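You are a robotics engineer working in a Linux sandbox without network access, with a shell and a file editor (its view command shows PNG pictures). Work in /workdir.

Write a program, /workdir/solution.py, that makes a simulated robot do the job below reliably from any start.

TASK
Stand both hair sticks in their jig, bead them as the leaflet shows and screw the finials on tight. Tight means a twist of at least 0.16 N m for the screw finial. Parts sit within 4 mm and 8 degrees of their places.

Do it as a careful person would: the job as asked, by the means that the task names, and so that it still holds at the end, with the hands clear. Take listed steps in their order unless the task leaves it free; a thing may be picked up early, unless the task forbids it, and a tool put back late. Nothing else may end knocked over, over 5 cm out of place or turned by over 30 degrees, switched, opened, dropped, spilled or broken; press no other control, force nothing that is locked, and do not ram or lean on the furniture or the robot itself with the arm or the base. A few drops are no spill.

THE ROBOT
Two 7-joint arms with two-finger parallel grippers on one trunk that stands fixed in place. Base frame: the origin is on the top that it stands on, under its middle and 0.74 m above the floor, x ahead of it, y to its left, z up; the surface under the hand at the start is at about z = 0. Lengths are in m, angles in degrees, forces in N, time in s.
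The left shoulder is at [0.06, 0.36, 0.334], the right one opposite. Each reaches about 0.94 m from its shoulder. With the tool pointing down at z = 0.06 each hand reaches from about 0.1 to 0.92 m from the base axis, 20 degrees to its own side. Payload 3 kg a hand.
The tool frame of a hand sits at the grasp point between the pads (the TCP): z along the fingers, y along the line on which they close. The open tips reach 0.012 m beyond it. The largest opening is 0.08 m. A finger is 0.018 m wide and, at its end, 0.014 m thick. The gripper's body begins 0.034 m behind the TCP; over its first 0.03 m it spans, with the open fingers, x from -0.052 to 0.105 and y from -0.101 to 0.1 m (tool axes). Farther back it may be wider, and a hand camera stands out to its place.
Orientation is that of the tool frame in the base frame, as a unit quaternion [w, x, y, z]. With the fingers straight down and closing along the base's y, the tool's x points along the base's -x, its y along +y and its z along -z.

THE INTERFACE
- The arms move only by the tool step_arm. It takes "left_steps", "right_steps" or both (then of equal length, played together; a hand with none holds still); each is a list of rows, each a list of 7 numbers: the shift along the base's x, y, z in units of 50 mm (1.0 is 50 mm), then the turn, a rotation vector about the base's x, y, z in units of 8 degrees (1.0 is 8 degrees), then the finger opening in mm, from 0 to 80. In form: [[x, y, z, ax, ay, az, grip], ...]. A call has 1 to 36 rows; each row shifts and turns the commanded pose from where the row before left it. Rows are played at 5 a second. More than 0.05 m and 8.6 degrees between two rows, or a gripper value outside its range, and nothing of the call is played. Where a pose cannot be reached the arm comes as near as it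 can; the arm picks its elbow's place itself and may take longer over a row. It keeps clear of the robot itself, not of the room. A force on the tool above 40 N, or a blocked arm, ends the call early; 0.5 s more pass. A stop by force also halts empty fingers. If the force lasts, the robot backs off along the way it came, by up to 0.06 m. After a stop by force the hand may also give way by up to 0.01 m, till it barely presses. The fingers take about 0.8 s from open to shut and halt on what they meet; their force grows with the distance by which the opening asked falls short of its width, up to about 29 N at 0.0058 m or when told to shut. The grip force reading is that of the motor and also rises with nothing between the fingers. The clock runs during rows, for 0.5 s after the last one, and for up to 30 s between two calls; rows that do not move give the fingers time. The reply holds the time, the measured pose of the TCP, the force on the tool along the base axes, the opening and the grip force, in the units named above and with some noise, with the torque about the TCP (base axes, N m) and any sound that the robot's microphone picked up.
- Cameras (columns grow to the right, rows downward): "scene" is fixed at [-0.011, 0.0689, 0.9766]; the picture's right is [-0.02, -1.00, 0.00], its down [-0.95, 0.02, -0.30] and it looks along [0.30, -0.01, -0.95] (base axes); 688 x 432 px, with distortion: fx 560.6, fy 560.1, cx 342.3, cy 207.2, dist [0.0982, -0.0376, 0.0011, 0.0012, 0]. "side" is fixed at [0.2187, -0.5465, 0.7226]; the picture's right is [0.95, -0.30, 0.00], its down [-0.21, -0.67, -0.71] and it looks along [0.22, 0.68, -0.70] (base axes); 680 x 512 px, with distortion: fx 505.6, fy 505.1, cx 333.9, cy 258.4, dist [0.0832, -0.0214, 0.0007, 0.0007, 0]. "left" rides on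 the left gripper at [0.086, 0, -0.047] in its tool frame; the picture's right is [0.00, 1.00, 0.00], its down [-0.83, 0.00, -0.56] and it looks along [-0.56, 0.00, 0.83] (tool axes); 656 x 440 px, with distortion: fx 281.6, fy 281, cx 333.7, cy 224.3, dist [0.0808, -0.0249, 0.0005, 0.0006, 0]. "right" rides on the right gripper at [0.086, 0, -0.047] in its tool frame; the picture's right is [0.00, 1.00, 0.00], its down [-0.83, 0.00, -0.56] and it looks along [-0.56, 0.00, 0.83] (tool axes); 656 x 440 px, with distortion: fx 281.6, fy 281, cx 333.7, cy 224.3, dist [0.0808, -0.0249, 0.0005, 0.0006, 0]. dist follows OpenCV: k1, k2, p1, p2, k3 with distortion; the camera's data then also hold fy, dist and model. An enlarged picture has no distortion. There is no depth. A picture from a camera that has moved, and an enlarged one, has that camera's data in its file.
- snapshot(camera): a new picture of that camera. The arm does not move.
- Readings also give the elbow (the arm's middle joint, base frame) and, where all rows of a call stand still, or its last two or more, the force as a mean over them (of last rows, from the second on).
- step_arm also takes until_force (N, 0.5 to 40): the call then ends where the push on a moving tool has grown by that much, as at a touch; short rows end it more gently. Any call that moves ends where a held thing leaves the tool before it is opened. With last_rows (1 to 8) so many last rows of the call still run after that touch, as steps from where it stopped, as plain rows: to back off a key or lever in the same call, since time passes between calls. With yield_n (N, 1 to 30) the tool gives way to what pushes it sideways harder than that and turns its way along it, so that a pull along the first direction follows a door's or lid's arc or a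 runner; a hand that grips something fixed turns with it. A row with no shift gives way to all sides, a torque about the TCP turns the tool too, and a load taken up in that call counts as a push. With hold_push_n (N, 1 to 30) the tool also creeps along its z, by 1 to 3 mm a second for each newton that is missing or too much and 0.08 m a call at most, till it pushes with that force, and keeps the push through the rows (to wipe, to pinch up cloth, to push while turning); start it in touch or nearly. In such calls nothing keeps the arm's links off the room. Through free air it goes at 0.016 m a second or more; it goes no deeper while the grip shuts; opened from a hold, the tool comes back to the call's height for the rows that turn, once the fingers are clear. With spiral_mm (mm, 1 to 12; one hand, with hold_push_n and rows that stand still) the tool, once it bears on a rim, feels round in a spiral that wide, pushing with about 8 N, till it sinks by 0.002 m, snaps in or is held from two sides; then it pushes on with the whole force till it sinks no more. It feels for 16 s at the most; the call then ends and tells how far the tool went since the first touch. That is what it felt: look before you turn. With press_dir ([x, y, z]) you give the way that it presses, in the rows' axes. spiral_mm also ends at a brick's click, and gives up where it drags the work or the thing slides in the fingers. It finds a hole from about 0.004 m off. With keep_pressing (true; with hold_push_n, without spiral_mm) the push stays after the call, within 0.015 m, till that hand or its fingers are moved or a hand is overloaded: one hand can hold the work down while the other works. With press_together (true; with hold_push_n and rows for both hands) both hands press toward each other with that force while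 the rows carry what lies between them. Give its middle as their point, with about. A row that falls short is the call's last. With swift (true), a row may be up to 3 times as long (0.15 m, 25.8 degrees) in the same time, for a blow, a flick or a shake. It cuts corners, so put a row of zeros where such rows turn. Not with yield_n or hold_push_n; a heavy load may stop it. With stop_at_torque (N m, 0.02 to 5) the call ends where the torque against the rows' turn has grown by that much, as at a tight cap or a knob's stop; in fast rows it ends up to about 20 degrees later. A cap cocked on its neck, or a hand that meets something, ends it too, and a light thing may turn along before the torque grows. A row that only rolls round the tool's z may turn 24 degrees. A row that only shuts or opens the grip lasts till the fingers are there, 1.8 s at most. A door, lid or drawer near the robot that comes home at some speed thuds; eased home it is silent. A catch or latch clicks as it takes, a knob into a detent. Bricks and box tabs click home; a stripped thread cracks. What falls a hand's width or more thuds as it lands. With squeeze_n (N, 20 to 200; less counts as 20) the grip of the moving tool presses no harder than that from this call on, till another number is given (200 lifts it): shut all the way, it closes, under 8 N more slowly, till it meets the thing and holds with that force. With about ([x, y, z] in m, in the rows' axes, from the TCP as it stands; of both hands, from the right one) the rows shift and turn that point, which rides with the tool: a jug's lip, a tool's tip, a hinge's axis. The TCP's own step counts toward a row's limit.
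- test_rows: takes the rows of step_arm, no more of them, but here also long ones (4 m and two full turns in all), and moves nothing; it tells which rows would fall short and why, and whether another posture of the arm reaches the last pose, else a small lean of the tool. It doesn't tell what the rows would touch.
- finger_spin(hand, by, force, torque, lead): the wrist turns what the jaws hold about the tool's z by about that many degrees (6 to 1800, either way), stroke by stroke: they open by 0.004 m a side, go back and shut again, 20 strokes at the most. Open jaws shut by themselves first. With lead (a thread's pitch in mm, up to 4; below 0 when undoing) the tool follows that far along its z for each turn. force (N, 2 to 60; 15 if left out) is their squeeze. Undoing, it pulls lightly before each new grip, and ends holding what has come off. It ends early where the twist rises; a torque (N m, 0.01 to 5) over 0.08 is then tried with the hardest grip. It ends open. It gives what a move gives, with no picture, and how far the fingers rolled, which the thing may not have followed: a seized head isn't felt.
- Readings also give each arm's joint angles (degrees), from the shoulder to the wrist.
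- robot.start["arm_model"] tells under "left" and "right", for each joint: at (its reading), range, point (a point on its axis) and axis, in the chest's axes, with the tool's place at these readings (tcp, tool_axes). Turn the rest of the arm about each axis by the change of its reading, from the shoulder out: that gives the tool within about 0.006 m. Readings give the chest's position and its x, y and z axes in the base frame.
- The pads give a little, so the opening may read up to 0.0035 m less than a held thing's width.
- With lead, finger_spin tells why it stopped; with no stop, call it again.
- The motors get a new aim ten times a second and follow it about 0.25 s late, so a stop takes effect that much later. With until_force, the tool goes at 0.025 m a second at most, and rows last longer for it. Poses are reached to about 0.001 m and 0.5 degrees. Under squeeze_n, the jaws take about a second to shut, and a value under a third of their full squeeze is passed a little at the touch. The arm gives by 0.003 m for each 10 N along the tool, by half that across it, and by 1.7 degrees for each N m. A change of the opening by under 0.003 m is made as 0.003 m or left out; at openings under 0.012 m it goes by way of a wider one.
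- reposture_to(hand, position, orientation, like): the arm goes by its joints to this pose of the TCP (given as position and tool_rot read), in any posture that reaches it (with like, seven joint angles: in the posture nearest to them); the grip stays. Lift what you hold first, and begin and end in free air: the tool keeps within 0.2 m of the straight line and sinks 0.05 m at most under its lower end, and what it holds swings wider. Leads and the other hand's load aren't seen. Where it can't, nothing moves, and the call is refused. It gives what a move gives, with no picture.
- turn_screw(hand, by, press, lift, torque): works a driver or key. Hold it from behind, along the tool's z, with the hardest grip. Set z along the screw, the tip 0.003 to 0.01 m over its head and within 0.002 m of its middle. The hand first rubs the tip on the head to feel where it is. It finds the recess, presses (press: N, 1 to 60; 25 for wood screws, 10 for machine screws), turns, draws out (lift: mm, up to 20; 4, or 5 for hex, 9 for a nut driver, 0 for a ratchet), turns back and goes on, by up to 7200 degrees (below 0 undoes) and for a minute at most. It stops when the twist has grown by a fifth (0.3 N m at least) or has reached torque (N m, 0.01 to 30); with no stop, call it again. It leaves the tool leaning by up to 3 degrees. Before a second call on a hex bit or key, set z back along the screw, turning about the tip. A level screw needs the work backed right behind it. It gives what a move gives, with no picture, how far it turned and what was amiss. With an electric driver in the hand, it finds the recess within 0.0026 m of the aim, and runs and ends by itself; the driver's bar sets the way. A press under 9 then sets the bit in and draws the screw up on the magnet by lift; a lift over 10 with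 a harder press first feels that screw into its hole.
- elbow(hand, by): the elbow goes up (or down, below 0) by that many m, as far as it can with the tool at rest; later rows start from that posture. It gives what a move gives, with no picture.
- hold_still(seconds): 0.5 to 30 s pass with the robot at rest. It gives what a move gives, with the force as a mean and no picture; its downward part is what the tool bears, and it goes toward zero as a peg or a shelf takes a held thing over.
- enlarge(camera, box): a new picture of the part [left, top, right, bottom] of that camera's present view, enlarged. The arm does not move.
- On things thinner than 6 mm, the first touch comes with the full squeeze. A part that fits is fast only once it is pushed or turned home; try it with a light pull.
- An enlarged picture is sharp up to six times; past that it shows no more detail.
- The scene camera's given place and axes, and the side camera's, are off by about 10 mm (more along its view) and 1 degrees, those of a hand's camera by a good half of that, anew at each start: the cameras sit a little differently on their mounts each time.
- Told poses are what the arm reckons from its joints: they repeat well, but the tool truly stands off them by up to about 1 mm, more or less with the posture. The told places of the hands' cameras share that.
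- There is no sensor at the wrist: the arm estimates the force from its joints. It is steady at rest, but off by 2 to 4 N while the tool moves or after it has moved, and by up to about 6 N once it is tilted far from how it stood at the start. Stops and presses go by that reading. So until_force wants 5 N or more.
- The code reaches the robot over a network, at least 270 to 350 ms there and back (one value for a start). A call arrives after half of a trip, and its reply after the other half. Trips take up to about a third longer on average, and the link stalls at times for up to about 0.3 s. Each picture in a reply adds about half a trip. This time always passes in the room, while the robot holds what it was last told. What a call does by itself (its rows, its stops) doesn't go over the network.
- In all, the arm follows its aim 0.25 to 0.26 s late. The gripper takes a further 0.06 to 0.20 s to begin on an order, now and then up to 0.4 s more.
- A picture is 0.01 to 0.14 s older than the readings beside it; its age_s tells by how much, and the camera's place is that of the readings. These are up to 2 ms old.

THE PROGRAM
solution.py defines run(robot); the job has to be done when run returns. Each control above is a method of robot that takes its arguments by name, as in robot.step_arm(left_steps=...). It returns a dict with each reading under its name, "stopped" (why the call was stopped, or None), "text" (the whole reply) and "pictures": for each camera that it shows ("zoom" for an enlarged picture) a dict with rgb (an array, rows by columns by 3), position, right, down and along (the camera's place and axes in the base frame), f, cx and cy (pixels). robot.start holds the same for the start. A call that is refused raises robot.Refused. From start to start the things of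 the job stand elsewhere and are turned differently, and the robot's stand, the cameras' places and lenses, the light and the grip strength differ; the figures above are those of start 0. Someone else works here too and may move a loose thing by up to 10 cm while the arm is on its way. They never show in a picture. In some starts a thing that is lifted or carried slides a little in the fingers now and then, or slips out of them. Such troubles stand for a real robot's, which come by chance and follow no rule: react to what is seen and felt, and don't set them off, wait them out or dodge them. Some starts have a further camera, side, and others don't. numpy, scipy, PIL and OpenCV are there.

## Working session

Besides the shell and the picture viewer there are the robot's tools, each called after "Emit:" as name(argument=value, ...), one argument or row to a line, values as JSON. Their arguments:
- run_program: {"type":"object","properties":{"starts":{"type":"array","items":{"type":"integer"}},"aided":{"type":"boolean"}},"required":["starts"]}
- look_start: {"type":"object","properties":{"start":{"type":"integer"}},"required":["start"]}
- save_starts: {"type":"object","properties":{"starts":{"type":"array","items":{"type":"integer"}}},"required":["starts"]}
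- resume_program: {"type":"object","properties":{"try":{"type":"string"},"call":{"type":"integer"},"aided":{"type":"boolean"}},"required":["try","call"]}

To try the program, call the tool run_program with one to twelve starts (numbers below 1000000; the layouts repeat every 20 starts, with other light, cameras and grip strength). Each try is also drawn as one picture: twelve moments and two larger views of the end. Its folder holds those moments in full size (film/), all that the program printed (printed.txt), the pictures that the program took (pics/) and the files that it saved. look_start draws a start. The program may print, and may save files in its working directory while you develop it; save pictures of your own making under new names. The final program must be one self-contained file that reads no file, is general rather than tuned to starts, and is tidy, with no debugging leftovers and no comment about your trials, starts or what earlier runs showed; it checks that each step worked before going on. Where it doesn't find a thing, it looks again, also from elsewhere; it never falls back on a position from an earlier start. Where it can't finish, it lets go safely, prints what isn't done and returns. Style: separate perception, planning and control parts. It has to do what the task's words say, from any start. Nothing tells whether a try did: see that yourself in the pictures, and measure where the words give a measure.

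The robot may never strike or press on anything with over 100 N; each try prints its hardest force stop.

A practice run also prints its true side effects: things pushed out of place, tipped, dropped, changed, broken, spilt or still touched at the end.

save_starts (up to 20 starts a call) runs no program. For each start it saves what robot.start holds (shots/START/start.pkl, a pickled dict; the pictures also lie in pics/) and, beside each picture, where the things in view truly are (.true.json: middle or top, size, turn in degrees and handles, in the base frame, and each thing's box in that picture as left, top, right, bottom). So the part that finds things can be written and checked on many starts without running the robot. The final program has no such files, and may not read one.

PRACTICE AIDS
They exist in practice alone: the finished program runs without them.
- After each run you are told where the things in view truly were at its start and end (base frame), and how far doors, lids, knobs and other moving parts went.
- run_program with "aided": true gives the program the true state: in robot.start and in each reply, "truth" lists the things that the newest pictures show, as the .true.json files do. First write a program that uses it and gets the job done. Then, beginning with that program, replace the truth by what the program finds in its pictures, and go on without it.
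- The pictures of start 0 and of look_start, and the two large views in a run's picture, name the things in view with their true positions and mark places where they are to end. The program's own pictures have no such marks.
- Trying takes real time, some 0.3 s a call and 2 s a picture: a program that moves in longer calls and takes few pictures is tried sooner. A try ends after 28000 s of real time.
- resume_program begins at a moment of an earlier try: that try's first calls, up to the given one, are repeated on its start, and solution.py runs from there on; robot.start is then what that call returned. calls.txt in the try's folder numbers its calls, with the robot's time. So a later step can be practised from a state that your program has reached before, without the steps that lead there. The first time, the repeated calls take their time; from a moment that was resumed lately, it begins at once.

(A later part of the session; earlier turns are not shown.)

Emit:
run_program(
  starts=[186,192,185,193,197,184,180,181,182,183,188,199],
)

```text
start 186: the program ran to its end; ended at 1311 s after 624 calls; force stops 0; side effects: none; picture: runs/039_start186/film.png
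truly, at the start (base frame, m): hair stick middle [0.186, 0.739, 0.025], turned 15.0 degrees; spacer bead middle [0.314, 0.246, 0.024], turned -75.0 degrees; round bead middle [0.234, 0.173, 0.028], turned -75.0 degrees; barrel bead middle [0.254, 0.282, 0.028], turned -75.0 degrees; round bead middle [0.36, 0.259, 0.028], turned -75.0 degrees; spacer bead middle [0.28, 0.186, 0.024], turned -75.0 degrees; hair stick middle [0.234, 0.751, 0.025], turned 15.0 degrees; round bead middle [0.208, 0.27, 0.028], turned -75.0 degrees; barrel bead middle [0.327, 0.198, 0.028], turned -75.0 degrees; barrel bead middle [0.267, 0.234, 0.028], turned -75.0 degrees; round bead middle [0.347, 0.307, 0.028], turned -75.0 degrees; screw finial middle [0.221, 0.222, 0.03], turned 105.0 degrees; screw finial middle [0.373, 0.211, 0.03], turned 105.0 degrees; snap pearl middle [0.397, 0.0, 0.027], turned 90.0 degrees; snap pearl middle [0.397, -0.05, 0.027], turned 90.0 degrees; leaflet middle [0.572, 0.434, 0.133], turned -103.0 degrees
truly, at the end (base frame, m): hair stick middle [0.284, 0.52, 0.102], turned -91.0 degrees; spacer bead middle [0.284, 0.52, 0.129], turned -77.0 degrees; round bead middle [0.284, 0.519, 0.14], turned -19.0 degrees; barrel bead middle [0.285, 0.44, 0.164], turned 162.0 degrees; round bead middle [0.284, 0.519, 0.171], turned -75.0 degrees; spacer bead middle [0.284, 0.519, 0.183], turned -16.0 degrees; hair stick middle [0.284, 0.44, 0.102], turned -89.0 degrees; round bead middle [0.285, 0.441, 0.132], turned -110.0 degrees; barrel bead middle [0.284, 0.441, 0.148], turned 134.0 degrees; barrel bead middle [0.284, 0.52, 0.156], turned -47.0 degrees; round bead middle [0.285, 0.44, 0.179], turned 135.0 degrees; screw finial middle [0.285, 0.44,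 0.197], turned 128.0 degrees; screw finial middle [0.284, 0.519, 0.197], turned 127.0 degrees
The right finial took a twist of 0.21 N m.
The left finial took a twist of 0.20 N m.
Both hair sticks are done.

start 192: the program ran to its end; ended at 1750 s after 798 calls; force stops 0; side effects: none; picture: runs/039_start192/film.png
truly, at the start (base frame, m): hair stick middle [0.133, 0.677, 0.025], turned 21.0 degrees; spacer bead middle [0.303, 0.275, 0.024], turned -101.0 degrees; round bead middle [0.2, 0.244, 0.028], turned -101.0 degrees; barrel bead middle [0.265, 0.333, 0.028], turned -101.0 degrees; round bead middle [0.351, 0.266, 0.028], turned -101.0 degrees; spacer bead middle [0.247, 0.235, 0.024], turned -101.0 degrees; hair stick middle [0.18, 0.695, 0.025], turned 21.0 degrees; round bead middle [0.218, 0.342, 0.028], turned -101.0 degrees; barrel bead middle [0.294, 0.226, 0.028], turned -101.0 degrees; barrel bead middle [0.256, 0.284, 0.028], turned -101.0 degrees; round bead middle [0.36, 0.315, 0.028], turned -101.0 degrees; screw finial middle [0.209, 0.293, 0.03], turned 79.0 degrees; screw finial middle [0.341, 0.217, 0.03], turned 79.0 degrees; leaflet middle [0.614, 0.497, 0.133], turned -94.0 degrees; leaflet middle [0.584, -0.275, 0.133], turned -90.0 degrees; headband middle [0.272, -0.05, 0.019], turned -90.0 degrees
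truly, at the end (base frame, m): hair stick middle [0.285, 0.52, 0.102], turned -92.0 degrees; spacer bead middle [0.285, 0.52, 0.183], turned -39.0 degrees; round bead middle [0.285, 0.521, 0.14], turned -38.0 degrees; barrel bead middle [0.285, 0.52, 0.156], turned 146.0 degrees; round bead middle [0.285, 0.44, 0.132], turned 76.0 degrees; spacer bead middle [0.285, 0.52, 0.129], turned -8.0 degrees; hair stick middle [0.285, 0.44, 0.102], turned -90.0 degrees; round bead middle [0.285, 0.52, 0.171], turned -99.0 degrees; barrel bead middle [0.285, 0.44, 0.148], turned 109.0 degrees; barrel bead middle [0.285, 0.44, 0.164], turned 140.0 degrees; round bead middle [0.285, 0.44, 0.179], turned -126.0 degrees; screw finial middle [0.285, 0.52, 0.197], turned 91.0 degrees; screw finial middle [0.285, 0.44, 0.197], turned 95.0 degrees
The right finial took a twist of 0.25 N m.
The left finial took a twist of 0.25 N m.
Both hair sticks are done.

start 185: the program ran to its end; ended at 1134 s after 575 calls; force stops 0; side effects: none; picture: runs/039_start185/film.png
truly, at the start (base frame, m): hair stick middle [0.103, 0.145, 0.025], turned 3.0 degrees; spacer bead middle [0.296, -0.168, 0.024], turned -80.0 degrees; round bead middle [0.21, -0.235, 0.028], turned -80.0 degrees; barrel bead middle [0.239, -0.128, 0.028], turned -80.0 degrees; round bead middle [0.343, -0.159, 0.028], turned -80.0 degrees; spacer bead middle [0.257, -0.226, 0.024], turned -80.0 degrees; hair stick middle [0.153, 0.148, 0.025], turned 3.0 degrees; round bead middle [0.192, -0.136, 0.028], turned -80.0 degrees; barrel bead middle [0.305, -0.217, 0.028], turned -80.0 degrees; barrel bead middle [0.248, -0.177, 0.028], turned -80.0 degrees; round bead middle [0.334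, -0.11, 0.028], turned -80.0 degrees; screw finial middle [0.201, -0.185, 0.03], turned 100.0 degrees; screw finial middle [0.352, -0.208, 0.03], turned 100.0 degrees; leaflet middle [0.471, 0.162, 0.133], turned -83.0 degrees; snap pearl middle [0.347, -0.45, 0.027], turned 90.0 degrees; snap pearl middle [0.347, -0.5, 0.027], turned 90.0 degrees
truly, at the end (base frame, m): hair stick middle [0.235, 0.07, 0.102], turned -92.0 degrees; spacer bead middle [0.235, 0.07, 0.129], turned -84.0 degrees; round bead middle [0.236, 0.07, 0.14], turned -56.0 degrees; barrel bead middle [0.236, -0.01, 0.164], turned -54.0 degrees; round bead middle [0.236, 0.07, 0.171], turned -85.0 degrees; spacer bead middle [0.236, 0.07, 0.183], turned -85.0 degrees; hair stick middle [0.235, -0.01, 0.102], turned -93.0 degrees; round bead middle [0.236, -0.011, 0.132], turned -52.0 degrees; barrel bead middle [0.235, -0.01, 0.148], turned -80.0 degrees; barrel bead middle [0.236, 0.07, 0.156], turned -1.0 degrees; round bead middle [0.236, -0.011, 0.179], turned -88.0 degrees; screw finial middle [0.235, -0.01, 0.197], turned 134.0 degrees; screw finial middle [0.235, 0.07, 0.197], turned 20.0 degrees
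The right finial took a twist of 0.20 N m.
The left finial took a twist of 0.21 N m.
Both hair sticks are done.

start 193: the program ran to its end; ended at 984 s after 479 calls; force stops 0; side effects: none; picture: runs/039_start193/film.png
truly, at the start (base frame, m): hair stick middle [0.22, 0.291, 0.025], turned -2.0 degrees; spacer bead middle [0.215, -0.116, 0.024], turned -69.0 degrees; round bead middle [0.143, -0.196, 0.028], turned -69.0 degrees; barrel bead middle [0.152, -0.086, 0.028], turned -69.0 degrees; round bead middle [0.259, -0.099, 0.028], turned -69.0 degrees; spacer bead middle [0.187, -0.179, 0.024], turned -69.0 degrees; hair stick middle [0.27, 0.289, 0.025], turned -2.0 degrees; round bead middle [0.107, -0.103, 0.028], turned -69.0 degrees; barrel bead middle [0.232, -0.162, 0.028], turned -69.0 degrees; barrel bead middle [0.17, -0.133, 0.028], turned -69.0 degrees; round bead middle [0.242, -0.052, 0.028], turned -69.0 degrees; screw finial middle [0.125, -0.15, 0.03], turned 111.0 degrees; screw finial middle [0.277, -0.145, 0.03], turned 111.0 degrees; leaflet middle [0.563, 0.18, 0.133], turned -81.0 degrees; stick rest middle [0.246, 0.307, 0.011], turned -92.0 degrees
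truly, at the end (base frame, m): hair stick middle [0.285, 0.04, 0.102], turned -93.0 degrees; spacer bead middle [0.286, 0.119, 0.183], turned -75.0 degrees; round bead middle [0.286, 0.12, 0.14], turned -166.0 degrees; barrel bead middle [0.286, 0.119, 0.156], turned 14.0 degrees; round bead middle [0.284, 0.04, 0.132], turned -138.0 degrees; spacer bead middle [0.286, 0.12, 0.129], turned -46.0 degrees; hair stick middle [0.285, 0.12, 0.102], turned -94.0 degrees; round bead middle [0.286, 0.119, 0.171], turned -47.0 degrees; barrel bead middle [0.284, 0.04, 0.148], turned -45.0 degrees; barrel bead middle [0.284, 0.04, 0.164], turned -49.0 degrees; round bead middle [0.285, 0.04, 0.179], turned -79.0 degrees; screw finial middle [0.286, 0.12, 0.197], turned 111.0 degrees; screw finial middle [0.285, 0.04, 0.197], turned 111.0 degrees
The right finial took a twist of 0.21 N m.
The left finial took a twist of 0.23 N m.
Both hair sticks are done.

start 197: the program ran to its end; ended at 1002 s after 501 calls; force stops 0; side effects: none; picture: runs/039_start197/film.png
truly, at the start (base frame, m): hair stick middle [0.194, 0.242, 0.025], turned -30.0 degrees; spacer bead middle [0.335, -0.166, 0.024], turned -93.0 degrees; round bead middle [0.237, -0.211, 0.028], turned -93.0 degrees; barrel bead middle [0.29, -0.114, 0.028], turned -93.0 degrees; round bead middle [0.383, -0.169, 0.028], turned -93.0 degrees; spacer bead middle [0.285, -0.214, 0.024], turned -93.0 degrees; hair stick middle [0.237, 0.217, 0.025], turned -30.0 degrees; round bead middle [0.242, -0.112, 0.028], turned -93.0 degrees; barrel bead middle [0.333, -0.216, 0.028], turned -93.0 degrees; barrel bead middle [0.288, -0.164, 0.028], turned -93.0 degrees; round bead middle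 [0.386, -0.119, 0.028], turned -93.0 degrees; screw finial middle [0.24, -0.161, 0.03], turned 87.0 degrees; screw finial middle [0.381, -0.219, 0.03], turned 87.0 degrees; leaflet middle [0.557, -0.021, 0.133], turned -83.0 degrees; bead board middle [0.312, -0.165, 0.013], turned -93.0 degrees; stick rest middle [0.224, 0.244, 0.011], turned -120.0 degrees
truly, at the end (base frame, m): hair stick middle [0.285, 0.04, 0.102], turned -88.0 degrees; spacer bead middle [0.284, 0.12, 0.129], turned -63.0 degrees; round bead middle [0.284, 0.12, 0.14], turned -71.0 degrees; barrel bead middle [0.285, 0.041, 0.164], turned -123.0 degrees; round bead middle [0.284, 0.12, 0.171], turned -102.0 degrees; spacer bead middle [0.284, 0.12, 0.183], turned -68.0 degrees; hair stick middle [0.285, 0.12, 0.102], turned -92.0 degrees; round bead middle [0.285, 0.04, 0.132], turned -64.0 degrees; barrel bead middle [0.285, 0.041, 0.148], turned -88.0 degrees; barrel bead middle [0.284, 0.12, 0.156], turned -66.0 degrees; round bead middle [0.285, 0.04, 0.179], turned -155.0 degrees; screw finial middle [0.285, 0.041, 0.197], turned 43.0 degrees; screw finial middle [0.284, 0.12, 0.197], turned 70.0 degrees
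The right finial took a twist of 0.19 N m.
The left finial took a twist of 0.19 N m.
Both hair sticks are done.

start 184: the program ran to its end; ended at 1028 s after 500 calls; force stops 0; side effects: none; picture: runs/039_start184/film.png
truly, at the start (base frame, m): hair stick middle [0.229, 0.286, 0.025], turned -19.0 degrees; spacer bead middle [0.228, -0.148, 0.024], turned -51.0 degrees; round bead middle [0.185, -0.247, 0.028], turned -51.0 degrees; barrel bead middle [0.159, -0.139, 0.028], turned -51.0 degrees; round bead middle [0.265, -0.117, 0.028], turned -51.0 degrees; spacer bead middle [0.222, -0.217, 0.024], turned -51.0 degrees; hair stick middle [0.276, 0.269, 0.025], turned -19.0 degrees; round bead middle [0.122, -0.169, 0.028], turned -51.0 degrees; barrel bead middle [0.259, -0.187, 0.028], turned -51.0 degrees; barrel bead middle [0.191, -0.178, 0.028], turned -51.0 degrees; round bead middle [0.234, -0.079, 0.028], turned -51.0 degrees; screw finial middle [0.153, -0.208, 0.03], turned 129.0 degrees; screw finial middle [0.297, -0.156, 0.03], turned 129.0 degrees; leaflet middle [0.558, -0.069, 0.133], turned -78.0 degrees; stick rest middle [0.258, 0.293, 0.011], turned -109.0 degrees
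truly, at the end (base frame, m): hair stick middle [0.285, 0.07, 0.102], turned -93.0 degrees; spacer bead middle [0.286, 0.07, 0.183], turned -28.0 degrees; round bead middle [0.286, 0.07, 0.14], turned -122.0 degrees; barrel bead middle [0.286, 0.07, 0.156], turned -29.0 degrees; round bead middle [0.286, -0.01, 0.132], turned -56.0 degrees; spacer bead middle [0.286, 0.07, 0.129], turned 3.0 degrees; hair stick middle [0.285, -0.01, 0.102], turned -94.0 degrees; round bead middle [0.286, 0.07, 0.171], turned 1.0 degrees; barrel bead middle [0.286, -0.01, 0.148], turned -30.0 degrees; barrel bead middle [0.286, -0.009, 0.164], turned -31.0 degrees; round bead middle [0.286, -0.009, 0.179], turned -61.0 degrees; screw finial middle [0.285, 0.07, 0.197], turned -160.0 degrees; screw finial middle [0.286, -0.01, 0.197], turned 180.0 degrees
The right finial took a twist of 0.21 N m.
The left finial took a twist of 0.22 N m.
Both hair sticks are done.

start 180: the program ran to its end; ended at 947 s after 482 calls; force stops 0; side effects: none; picture: runs/039_start180/film.png
truly, at the start (base frame, m): hair stick middle [0.238, 0.312, 0.025], turned 15.0 degrees; spacer bead middle [0.303, -0.137, 0.024], turned -66.0 degrees; round bead middle [0.236, -0.222, 0.028], turned -66.0 degrees; barrel bead middle [0.239, -0.111, 0.028], turned -66.0 degrees; round bead middle [0.347, -0.117, 0.028], turned -66.0 degrees; spacer bead middle [0.279, -0.202, 0.024], turned -66.0 degrees; hair stick middle [0.287, 0.324, 0.025], turned 15.0 degrees; round bead middle [0.195, -0.131, 0.028], turned -66.0 degrees; barrel bead middle [0.323, -0.183, 0.028], turned -66.0 degrees; barrel bead middle [0.259, -0.157, 0.028], turned -66.0 degrees; round bead middle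 [0.326, -0.072, 0.028], turned -66.0 degrees; screw finial middle [0.215, -0.176, 0.03], turned 114.0 degrees; screw finial middle [0.367, -0.163, 0.03], turned 114.0 degrees; leaflet middle [0.59, 0.056, 0.133], turned -81.0 degrees; bead board middle [0.281, -0.147, 0.013], turned -66.0 degrees; snap pearl middle [0.397, -0.4, 0.027], turned 90.0 degrees
truly, at the end (base frame, m): hair stick middle [0.285, 0.12, 0.102], turned -92.0 degrees; spacer bead middle [0.285, 0.12, 0.129], turned -10.0 degrees; round bead middle [0.286, 0.12, 0.14], turned -41.0 degrees; barrel bead middle [0.284, 0.04, 0.164], turned -39.0 degrees; round bead middle [0.286, 0.12, 0.171], turned -74.0 degrees; spacer bead middle [0.286, 0.12, 0.183], turned -40.0 degrees; hair stick middle [0.285, 0.04, 0.102], turned -90.0 degrees; round bead middle [0.285, 0.039, 0.132], turned -37.0 degrees; barrel bead middle [0.285, 0.04, 0.148], turned -66.0 degrees; barrel bead middle [0.286, 0.12, 0.156], turned -71.0 degrees; round bead middle [0.285, 0.04, 0.179], turned -66.0 degrees; screw finial middle [0.285, 0.04, 0.197], turned 80.0 degrees; screw finial middle [0.285, 0.12, 0.197], turned 28.0 degrees
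The right finial took a twist of 0.20 N m.
The left finial took a twist of 0.19 N m.
Both hair sticks are done.

start 181: the program ran to its end; ended at 1180 s after 577 calls; force stops 0; side effects: none; picture: runs/039_start181/film.png
truly, at the start (base frame, m): hair stick middle [0.244, 0.275, 0.025], turned 1.0 degrees; spacer bead middle [0.164, -0.193, 0.024], turned -113.0 degrees; round bead middle [0.056, -0.201, 0.028], turned -113.0 degrees; barrel bead middle [0.14, -0.128, 0.028], turned -113.0 degrees; round bead middle [0.208, -0.212, 0.028], turned -113.0 degrees; spacer bead middle [0.1, -0.22, 0.024], turned -113.0 degrees; hair stick middle [0.294, 0.276, 0.025], turned 1.0 degrees; round bead middle [0.096, -0.109, 0.028], turned -113.0 degrees; barrel bead middle [0.145, -0.239, 0.028], turned -113.0 degrees; barrel bead middle [0.12, -0.174, 0.028], turned -113.0 degrees; round bead middle [0.228, -0.166, 0.028], turned -113.0 degrees; screw finial middle [0.076, -0.155, 0.03], turned 67.0 degrees; screw finial middle [0.189, -0.258, 0.03], turned 67.0 degrees; leaflet middle [0.537, 0.141, 0.133], turned -85.0 degrees; stick rest middle [0.268, 0.293, 0.011], turned -89.0 degrees; snap pearl middle [0.347, -0.45, 0.027], turned 90.0 degrees
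truly, at the end (base frame, m): hair stick middle [0.235, 0.069, 0.102], turned -93.0 degrees; spacer bead middle [0.235, 0.068, 0.129], turned -69.0 degrees; round bead middle [0.236, 0.068, 0.14], turned 104.0 degrees; barrel bead middle [0.235, -0.01, 0.164], turned -93.0 degrees; round bead middle [0.236, 0.067, 0.171], turned -101.0 degrees; spacer bead middle [0.236, 0.067, 0.183], turned 106.0 degrees; hair stick middle [0.235, -0.01, 0.102], turned -93.0 degrees; round bead middle [0.234, -0.01, 0.132], turned -63.0 degrees; barrel bead middle [0.235, -0.01, 0.148], turned 177.0 degrees; barrel bead middle [0.236, 0.068, 0.156], turned 124.0 degrees; round bead middle [0.235, -0.01, 0.179], turned -125.0 degrees; screw finial middle [0.235, -0.01, 0.197], turned 92.0 degrees; screw finial middle [0.236, 0.067, 0.197], turned 17.0 degrees
The right finial took a twist of 0.19 N m.
The left finial took a twist of 0.23 N m.
Both hair sticks are done.

start 182: the program ran to its end; ended at 3216 s after 1954 calls; force stops 0; side effects: none; picture: runs/039_start182/film.png
truly, at the start (base frame, m): hair stick middle [0.333, 0.215, 0.025], turned 23.0 degrees; spacer bead middle [0.389, -0.231, 0.024], turned -95.0 degrees; round bead middle [0.289, -0.273, 0.028], turned -95.0 degrees; barrel bead middle [0.345, -0.177, 0.028], turned -95.0 degrees; round bead middle [0.437, -0.235, 0.028], turned -95.0 degrees; spacer bead middle [0.337, -0.277, 0.024], turned -95.0 degrees; hair stick middle [0.379, 0.234, 0.025], turned 23.0 degrees; round bead middle [0.297, -0.173, 0.028], turned -95.0 degrees; barrel bead middle [0.385, -0.281, 0.028], turned -95.0 degrees; barrel bead middle [0.341, -0.227, 0.028], turned -95.0 degrees; round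 bead middle [0.441, -0.185, 0.028], turned -95.0 degrees; screw finial middle [0.293, -0.223, 0.03], turned 85.0 degrees; screw finial middle [0.432, -0.285, 0.03], turned 85.0 degrees; bead board middle [0.365, -0.229, 0.013], turned -95.0 degrees; leaflet middle [0.617, -0.049, 0.133], turned -89.0 degrees; stick rest middle [0.35, 0.24, 0.011], turned -67.0 degrees
truly, at the end (base frame, m): hair stick middle [0.286, 0.02, 0.102], turned -90.0 degrees; spacer bead middle [0.285, 0.02, 0.129], turned -93.0 degrees; round bead middle [0.286, 0.02, 0.14], turned -68.0 degrees; barrel bead middle [0.289, -0.064, 0.164], turned -95.0 degrees; round bead middle [0.288, -0.063, 0.132], turned -88.0 degrees; spacer bead middle [0.435, -0.006, 0.007], turned -131.0 degrees; hair stick middle [0.287, -0.062, 0.102], turned -90.0 degrees; round bead middle [0.285, 0.02, 0.171], turned 4.0 degrees; barrel bead middle [0.288, -0.064, 0.148], turned -92.0 degrees; barrel bead middle [0.286, 0.02, 0.156], turned -98.0 degrees; round bead middle [0.289, -0.064, 0.179], turned -96.0 degrees; screw finial middle [0.292, -0.223, 0.03], turned 85.0 degrees; screw finial middle [0.431, -0.285, 0.03], turned 85.0 degrees
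Trouble at 'thread a red round bead on the right stick': the red round bead does not sit on the stick
Trouble at 'thread a gold spacer bead on the left stick': the left hand is empty
Trouble at 'thread a gold spacer bead on the left stick': cannot find a gold spacer bead
Trouble at 'thread a gold spacer bead on the left stick': cannot find a gold spacer bead
Trouble at 'thread a gold spacer bead on the left stick': cannot find a gold spacer bead
Trouble at 'thread a gold spacer bead on the left stick': cannot find a gold spacer bead
Trouble at 'thread a gold spacer bead on the left stick': cannot find a gold spacer bead
Trouble at 'thread a gold spacer bead on the left stick': the gold spacer bead is no longer where it was
Not done: thread a gold spacer bead on the left stick; start a finial on the right stick; screw the right finial tight; start a finial on the left stick; screw the left finial tight

start 183: the program ran to its end; ended at 952 s after 475 calls; force stops 0; side effects: none; picture: runs/039_start183/film.png
truly, at the start (base frame, m): hair stick middle [0.326, 0.241, 0.025], turned 2.0 degrees; spacer bead middle [0.296, -0.175, 0.024], turned -104.0 degrees; round bead middle [0.191, -0.201, 0.028], turned -104.0 degrees; barrel bead middle [0.261, -0.115, 0.028], turned -104.0 degrees; round bead middle [0.343, -0.187, 0.028], turned -104.0 degrees; spacer bead middle [0.237, -0.212, 0.024], turned -104.0 degrees; hair stick middle [0.376, 0.243, 0.025], turned 2.0 degrees; round bead middle [0.215, -0.104, 0.028], turned -104.0 degrees; barrel bead middle [0.284, -0.224, 0.028], turned -104.0 degrees; barrel bead middle [0.249, -0.164, 0.028], turned -104.0 degrees; round bead middle [0.355, -0.138, 0.028], turned -104.0 degrees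; screw finial middle [0.203, -0.152, 0.03], turned 76.0 degrees; screw finial middle [0.331, -0.235, 0.03], turned 76.0 degrees; leaflet middle [0.55, 0.121, 0.133], turned -85.0 degrees; stick rest middle [0.351, 0.259, 0.011], turned -88.0 degrees
truly, at the end (base frame, m): hair stick middle [0.235, -0.011, 0.102], turned -90.0 degrees; spacer bead middle [0.234, 0.07, 0.183], turned -114.0 degrees; round bead middle [0.235, 0.07, 0.14], turned -81.0 degrees; barrel bead middle [0.235, 0.07, 0.156], turned -112.0 degrees; round bead middle [0.235, -0.01, 0.132], turned -115.0 degrees; spacer bead middle [0.235, 0.07, 0.129], turned -106.0 degrees; hair stick middle [0.235, 0.07, 0.102], turned -93.0 degrees; round bead middle [0.234, 0.07, 0.171], turned -84.0 degrees; barrel bead middle [0.235, -0.01, 0.148], turned -107.0 degrees; barrel bead middle [0.235, -0.01, 0.164], turned -114.0 degrees; round bead middle [0.235, -0.011, 0.179], turned -144.0 degrees; screw finial middle [0.235, 0.071, 0.197], turned 113.0 degrees; screw finial middle [0.235, -0.011, 0.197], turned -136.0 degrees
The right finial took a twist of 0.24 N m.
The left finial took a twist of 0.20 N m.
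Both hair sticks are done.

start 188: the program ran to its end; ended at 948 s after 491 calls; force stops 0; side effects: none; picture: runs/039_start188/film.png
truly, at the start (base frame, m): hair stick middle [0.201, 0.141, 0.025], turned 21.0 degrees; spacer bead middle [0.341, -0.282, 0.024], turned -108.0 degrees; round bead middle [0.234, -0.299, 0.028], turned -108.0 degrees; barrel bead middle [0.311, -0.219, 0.028], turned -108.0 degrees; round bead middle [0.386, -0.297, 0.028], turned -108.0 degrees; spacer bead middle [0.279, -0.314, 0.024], turned -108.0 degrees; hair stick middle [0.248, 0.159, 0.025], turned 21.0 degrees; round bead middle [0.266, -0.204, 0.028], turned -108.0 degrees; barrel bead middle [0.325, -0.329, 0.028], turned -108.0 degrees; barrel bead middle [0.295, -0.266, 0.028], turned -108.0 degrees; round bead middle [0.402, -0.249, 0.028], turned -108.0 degrees; screw finial middle [0.25, -0.251, 0.03], turned 72.0 degrees; screw finial middle [0.37, -0.344, 0.03], turned 72.0 degrees; leaflet middle [0.559, 0.078, 0.133], turned -83.0 degrees; snap pearl middle [0.397, -0.5, 0.027], turned 90.0 degrees; bead board middle [0.318, -0.274, 0.013], turned -108.0 degrees
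truly, at the end (base frame, m): hair stick middle [0.285, 0.02, 0.102], turned -94.0 degrees; spacer bead middle [0.285, 0.021, 0.183], turned -116.0 degrees; round bead middle [0.284, 0.02, 0.14], turned -84.0 degrees; barrel bead middle [0.284, 0.02, 0.156], turned -85.0 degrees; round bead middle [0.284, -0.06, 0.132], turned -113.0 degrees; spacer bead middle [0.285, 0.02, 0.129], turned -83.0 degrees; hair stick middle [0.285, -0.06, 0.102], turned -91.0 degrees; round bead middle [0.285, 0.02, 0.171], turned -83.0 degrees; barrel bead middle [0.284, -0.06, 0.148], turned -110.0 degrees; barrel bead middle [0.284, -0.059, 0.164], turned -84.0 degrees; round bead middle [0.284, -0.059, 0.179], turned -114.0 degrees; screw finial middle [0.285, 0.02, 0.197], turned -36.0 degrees; screw finial middle [0.285, -0.059, 0.197], turned 116.0 degrees
The right finial took a twist of 0.23 N m.
The left finial took a twist of 0.20 N m.
Both hair sticks are done.

start 199: the program ran to its end; ended at 1078 s after 525 calls; force stops 0; side effects: none; picture: runs/039_start199/film.png
truly, at the start (base frame, m): hair stick middle [0.335, 0.218, 0.025], turned 32.0 degrees; spacer bead middle [0.264, -0.179, 0.024], turned -108.0 degrees; round bead middle [0.157, -0.197, 0.028], turned -108.0 degrees; barrel bead middle [0.234, -0.116, 0.028], turned -108.0 degrees; round bead middle [0.31, -0.194, 0.028], turned -108.0 degrees; spacer bead middle [0.203, -0.212, 0.024], turned -108.0 degrees; hair stick middle [0.378, 0.244, 0.025], turned 32.0 degrees; round bead middle [0.188, -0.102, 0.028], turned -108.0 degrees; barrel bead middle [0.249, -0.226, 0.028], turned -108.0 degrees; barrel bead middle [0.219, -0.164, 0.028], turned -108.0 degrees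; round bead middle [0.325, -0.146, 0.028], turned -108.0 degrees; screw finial middle [0.173, -0.149, 0.03], turned 72.0 degrees; screw finial middle [0.294, -0.241, 0.03], turned 72.0 degrees; leaflet middle [0.552, 0.048, 0.133], turned -89.0 degrees; snap pearl middle [0.347, -0.45, 0.027], turned 90.0 degrees; bead board middle [0.241, -0.171, 0.013], turned -108.0 degrees
truly, at the end (base frame, m): hair stick middle [0.235, -0.01, 0.102], turned -93.0 degrees; spacer bead middle [0.235, 0.071, 0.183], turned -107.0 degrees; round bead middle [0.235, 0.071, 0.14], turned -163.0 degrees; barrel bead middle [0.235, 0.071, 0.156], turned -22.0 degrees; round bead middle [0.235, -0.01, 0.132], turned -109.0 degrees; spacer bead middle [0.234, 0.071, 0.129], turned -81.0 degrees; hair stick middle [0.235, 0.071, 0.102], turned -87.0 degrees; round bead middle [0.235, 0.071, 0.171], turned -132.0 degrees; barrel bead middle [0.235, -0.01, 0.148], turned -55.0 degrees; barrel bead middle [0.235, -0.01, 0.164], turned -114.0 degrees; round bead middle [0.235, -0.01, 0.179], turned -115.0 degrees; screw finial middle [0.235, 0.071, 0.197], turned 130.0 degrees; screw finial middle [0.235, -0.01, 0.197], turned 56.0 degrees
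The right finial took a twist of 0.20 N m.
The left finial took a twist of 0.23 N m.
Both hair sticks are done.
```

```bash
cd /workdir && ls runs/039_start182 && ls runs/039_start182/pics | wc -l && cat runs/039_start182/printed.txt && head -5 runs/039_start182/calls.txt && ls -la --time-style=full-iso runs/ | tail -14
```

```text
calls.txt
film
film.png
pics
printed.txt
solution.py
1874
Trouble at 'thread a red round bead on the right stick': the red round bead does not sit on the stick
Trouble at 'thread a gold spacer bead on the left stick': the left hand is empty
Trouble at 'thread a gold spacer bead on the left stick': cannot find a gold spacer bead
Trouble at 'thread a gold spacer bead on the left stick': cannot find a gold spacer bead
Trouble at 'thread a gold spacer bead on the left stick': cannot find a gold spacer bead
Trouble at 'thread a gold spacer bead on the left stick': cannot find a gold spacer bead
Trouble at 'thread a gold spacer bead on the left stick': cannot find a gold spacer bead
Trouble at 'thread a gold spacer bead on the left stick': the gold spacer bead is no longer where it was
Not done: thread a gold spacer bead on the left stick; start a finial on the right stick; screw the right finial tight; start a finial on the left stick; screw the left finial tight
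1 2.0 s step_arm
2 4.2 s step_arm
3 6.5 s reposture_to
4 7.5 s reposture_to
5 9.4 s step_arm
drwxr-xr-x   4 agent agent 4096 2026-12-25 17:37:08.635213832 +0000 038_start3
drwxr-xr-x   4 agent agent 4096 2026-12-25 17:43:31.043225656 +0000 038_start33
drwxr-xr-x   4 agent agent 4096 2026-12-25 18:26:58.527306276 +0000 039_start180
drwxr-xr-x   4 agent agent 4096 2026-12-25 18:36:59.603324861 +0000 039_start181
drwxr-xr-x   4 agent agent 4096 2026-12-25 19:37:23.499436908 +0000 039_start182
drwxr-xr-x   4 agent agent 4096 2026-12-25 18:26:53.931306134 +0000 039_start183
drwxr-xr-x   4 agent agent 4096 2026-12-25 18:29:49.431311561 +0000 039_start184
drwxr-xr-x   4 agent agent 4096 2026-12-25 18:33:33.487318488 +0000 039_start185
drwxr-xr-x   4 agent agent 4096 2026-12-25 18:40:33.191331465 +0000 039_start186
drwxr-xr-x   4 agent agent 4096 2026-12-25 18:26:40.639305723 +0000 039_start188
drwxr-xr-x   4 agent agent 4096 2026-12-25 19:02:36.059372366 +0000 039_start192
drwxr-xr-x   4 agent agent 4096 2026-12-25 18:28:24.619308938 +0000 039_start193
drwxr-xr-x   4 agent agent 4096 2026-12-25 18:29:02.179310100 +0000 039_start197
drwxr-xr-x   4 agent agent 4096 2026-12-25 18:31:32.411314745 +0000 039_start199
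```

View /workdir/runs/039_start182/film.png

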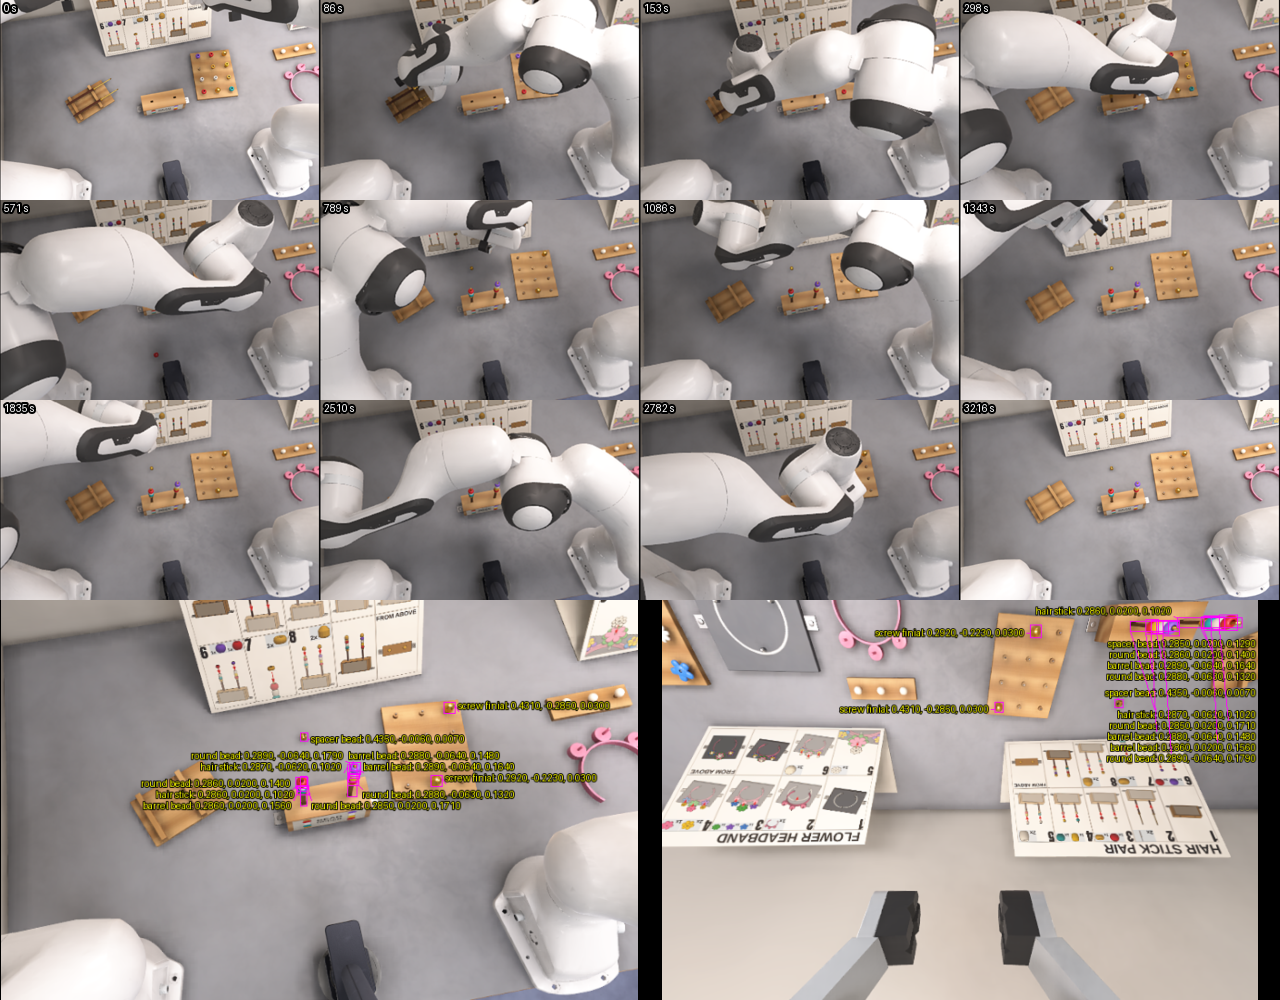

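```bash
cd /workdir && cat src/l_scout.py
```

```text
# ======================================================================================
# Control: looking round
# ======================================================================================

class Scout:
    """Moves the hands to look at things, and enters what they see in the bench."""

    def __init__(self, robot, hands, ways):
        self.robot, self.hands, self.ways, self.bench = robot, hands, ways, ways.bench
        self.fixed = [name for name in robot.start["pictures"] if name not in SIDES]

    def park(self, side):
        """Parks an arm; the other one goes first where it is in the way."""
        try:
            self.hands[side].park()
        except NoWay:
            self.hands[OTHER[side]].park()
            self.hands[side].park()

    def start(self, way, opening=None):
        """Parks the other arm and brings a way's own to its first pose."""
        if way is None:
            raise Trouble("neither arm can reach there")
        self.park(OTHER[way.side])
        hand = self.hands[way.side]
        if opening:
            hand.open_to(opening)
        try:
            hand.go(way)
        except NoWay:
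            hand.shun_way()
            hand.park()
            hand.go(self.ways.best(way.side, [way.poses]))
        return hand

    def fixed_views(self):
        return [View(self.robot.snapshot(camera=name)["pictures"][name]) for name in self.fixed]

    def overviews(self):
        """Lists of views of the whole table, each from other places than the last."""
        for side in SIDES:
            self.park(side)
        yield [hand.eye.look() for hand in self.hands.values()]
        yield self.fixed_views()
        for y in (0.0, 0.35, -0.25, 0.7):
            way = self.ways.to_look(np.array([0.33, y, 0.0]), 0.5, (90, 75))
            if way:
                yield [self.start(way).eye.look()] + self.fixed_views()

    def survey(self, names):
        """Finds the larger things, first in the hands' views. The board and the rest lie round the jig."""
        scores = dict.fromkeys(names, 0.0)
        for views in self.overviews():
            for name in [name for name in names if scores[name] < SURE]:
                jig = self.bench.places.get("jig") if name in ("board", "rest") else None
                if name in ("board", "rest") and jig is None:
                    continue
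                for score, flat in (hit for view in views for hit in search(view, name, jig and jig.p, 0.42)):
                    if score > max(scores[name], SURE * (name == "jig")):
                        scores[name] = score
                        self.bench.place(name, level_jig(flat) if name == "jig" else flat)
            if min(scores.values()) >= SURE:
                return
        missing = [name for name in names if name != "rest" and name not in self.bench.places]
        if missing:
            raise Trouble("cannot find the " + " or the ".join(missing))

    def measure_jig(self):
        for elevations in ((70, 56), (90, 45), (62, 80)):
            way = self.ways.to_look(self.bench.places["jig"].p, 0.22, elevations, apart=0.1)
            hand = self.start(way)
            for _, flat in search(hand.eye.look(), "jig", self.bench.places["jig"].p)[:1]:
                self.bench.place("jig", level_jig(flat))
            jig = self.bench.places["jig"]
            fit = find_jig(hand.look_twice(way, (jig(JIG_SHAPE.points), 20 * MM))[0], jig)
            if fit.support > 0.75:
                return self.bench.place("jig", fit.pose)
        raise Trouble("cannot make out the jig")

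    def tour(self, firsts, distance, elevations):
        """Looks at the table round the given points, then all round the jig. Yields area, way and view."""
        jig = self.bench.places["jig"].p * (1, 1, 0)
        firsts = [point * (1, 1, 0) for point in firsts]
        tiles = [jig + (x, y, 0) for y in (0.0, 0.22, -0.22, 0.42, -0.42) for x in (0.08, -0.12, 0.26)]
        tiles += [jig + (x, y, 0) for x in (-0.04, 0.04) for y in (-0.04, 0.04)]
        for area in firsts + sorted(tiles, key=lambda tile: np.linalg.norm(tile - firsts[0])):
            way = self.ways.to_look(area, distance, elevations) or self.ways.to_look(area, distance, (80, 95, 110))
            if way:
                yield area, way, self.start(way).eye.look()

    def find_sticks(self, *firsts):
        """Finds at least one lying stick."""
        for area, _, view in self.tour(firsts, 0.3, (90, 70)):
            for _, rest in search(view, "rest", area, 0.2)[:1]:
                self.bench.place("rest", rest)
            sticks = filter(None, map(self.measure_stick, stick_candidates(view, area)[:3]))
            sticks = list(itertools.islice(sticks, len(SLOTS) - len(self.bench.tips)))
            for stick in sticks:
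                self.bench.lay_stick(stick)
            if sticks:
                return
        raise Trouble("cannot find a stick")

    def measure_stick(self, flat):
        """A lying stick's pose from two close views, best from right over it and along it, or None."""
        look = partial(self.ways.to_look, flat.p, 0.25, (90, 75, 60))
        way = look(apart=0.05, headings=(flat.yaw, flat.yaw + 180)) or look()
        if way:
            views, = self.start(way).look_twice(way, (stick_ends(laid_stick(flat)), 18 * MM))
            fit = find_lying_stick(views, flat)
            if fit.support > 0.66:
                return grounded(fit.pose, STICK_SHAPE, 0.0, (views[0].pose.p + views[1].pose.p) / 2)
        return None

    def read_board(self):
        """Finds the bead board and what stands on its pegs."""
        for elevations in ((62, 54), (75,), (48, 68)):
            board = self.bench.places["board"]
            way = self.ways.to_look(board.p, 0.27, elevations)
            found = way and search(self.start(way).eye.look(), "board", board.p, 0.2)
            if not found:
                self.survey(["board"])
                continue
            seen = found[0][1]
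            self.bench.place("board", seen)
            if seen.gap(board)[0] < 0.04:
                views, = self.hands[way.side].look_twice(way, (seen(PEGS), 22 * MM))
                found = [identify(views, Pose(peg)) for peg in seen(PEGS)]
                self.bench.parts = [(part, fit.pose) for part, fit in filter(None, found)]
                if self.bench.parts:
                    self.bench.place("board", board_under(seen, np.array([pose.p for _, pose in self.bench.parts])))
                return
        raise Trouble("cannot make out the bead board")

    def find_stray(self, part):
        """Finds a part that lies anywhere on the table."""
        for area, way, view in self.tour([*self.bench.drops[:4], self.bench.places["board"].p], 0.32, (68, 55)):
            spots = stray_candidates(view, part, self.bench.resting_spots(area))
            for spot in [spot for spot in spots if self.bench.sight(spot, view.pose.p) > 2 * MM][:5]:
                fit = find_stray_part([self.hands[way.side].eye.zoom(spot, 16 * MM)], part, spot)
                if fit.support > 0.7:
                    pose = self.measure_stray(part, fit.pose, view.pose.p)
                    if pose:
                        return self.bench.parts.insert(0, (part, pose))
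                    break

    def measure_stray(self, part, rough, eye):
        """A stray part's pose from two close views, or from the one in which nothing hides it, or None."""
        shape, height = PART_SHAPES[part.kind], self.bench.ground(rough(part.middle)[None])[0]
        middle = grounded(rough, shape, height, eye)(part.middle)
        for elevations in ((62, 72), (48, 85), (95, 110)):
            way = self.ways.to_look(middle, 0.21, elevations, apart=0.1)
            if way:
                views, = self.start(way).look_twice(way, (middle, 18 * MM))
                clear = [view for view in views if self.bench.sight(middle, view.pose.p) > 5 * MM]
                fit = find_stray_part(clear or views, part, middle)
                if fit.support > (0.72 if clear else 0.6):
                    return grounded(fit.pose, shape, height, np.mean([view.pose.p for view in clear or views], 0))
        return None

    def find_part(self, part):
        """The pose of a loose part."""
        for look in (None, self.read_board, partial(self.find_stray, part)):
            if look:
                look()
            for known, pose in self.bench.parts:
                if known == part:
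                    return pose
        raise Trouble(f"cannot find a {part}")

    def study(self, points):
        """Two close views from the side of some points over the jig."""
        way = self.ways.to_look(points.mean(0), 0.22, (35, 50), apart=0.09)
        return self.start(way).look_twice(way, (points, 16 * MM))[0]

    def stands(self, name, look=None):
        """Whether a stick stands on the bottom of a slot; `look` gives views of some points."""
        self.bench.reserve(name)
        stood = self.bench.slot(name).shifted(-UP * SLOT_DEPTH)
        fit = find_standing_stick((look or self.study)(stood(np.outer((SLOT_DEPTH, STICK_LENGTH), UP))), stood)
        if fit.support < 0.45 or abs(fit.pose.p[2] - stood.p[2]) > 7 * MM:
            self.bench.vacate(name)
            return False
        self.bench.set_tip(name, fit.pose(UP * STICK_LENGTH))
        return True

    def bears(self, name, part, look=None):
        """Whether a part sits next above a stick's beads; `look` gives views of some points."""
        seat = self.bench.seat(name)
        if find_seated_part((look or self.study)(seat(part.middle)[None]), part, seat).support < 0.55:
            return False
        if part is FINIAL:
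            self.bench.reserve(name, 0.018)
        else:
            self.bench.beads[name].append(part)
        return True

    def lifted(self, hand, name, height):
        """Whether a stick's top bead has come up by a height with the hand over it, rather than plainly stayed."""
        bead = self.bench.beads[name][-1]
        feet = [self.bench.seat(name).shifted(UP * (rise - bead.height)) for rise in (0, height)]
        view = hand.eye.zoom([foot.p for foot in feet], 25 * MM)
        stayed, risen = (find_part([view], bead, foot, (3, 3, 2)).support for foot in feet)
        return stayed < max(risen, 0.4)


def level_jig(flat):
    return Pose.flat(*flat.p[:2], flat.yaw % 180, JIG_HEIGHT)
```

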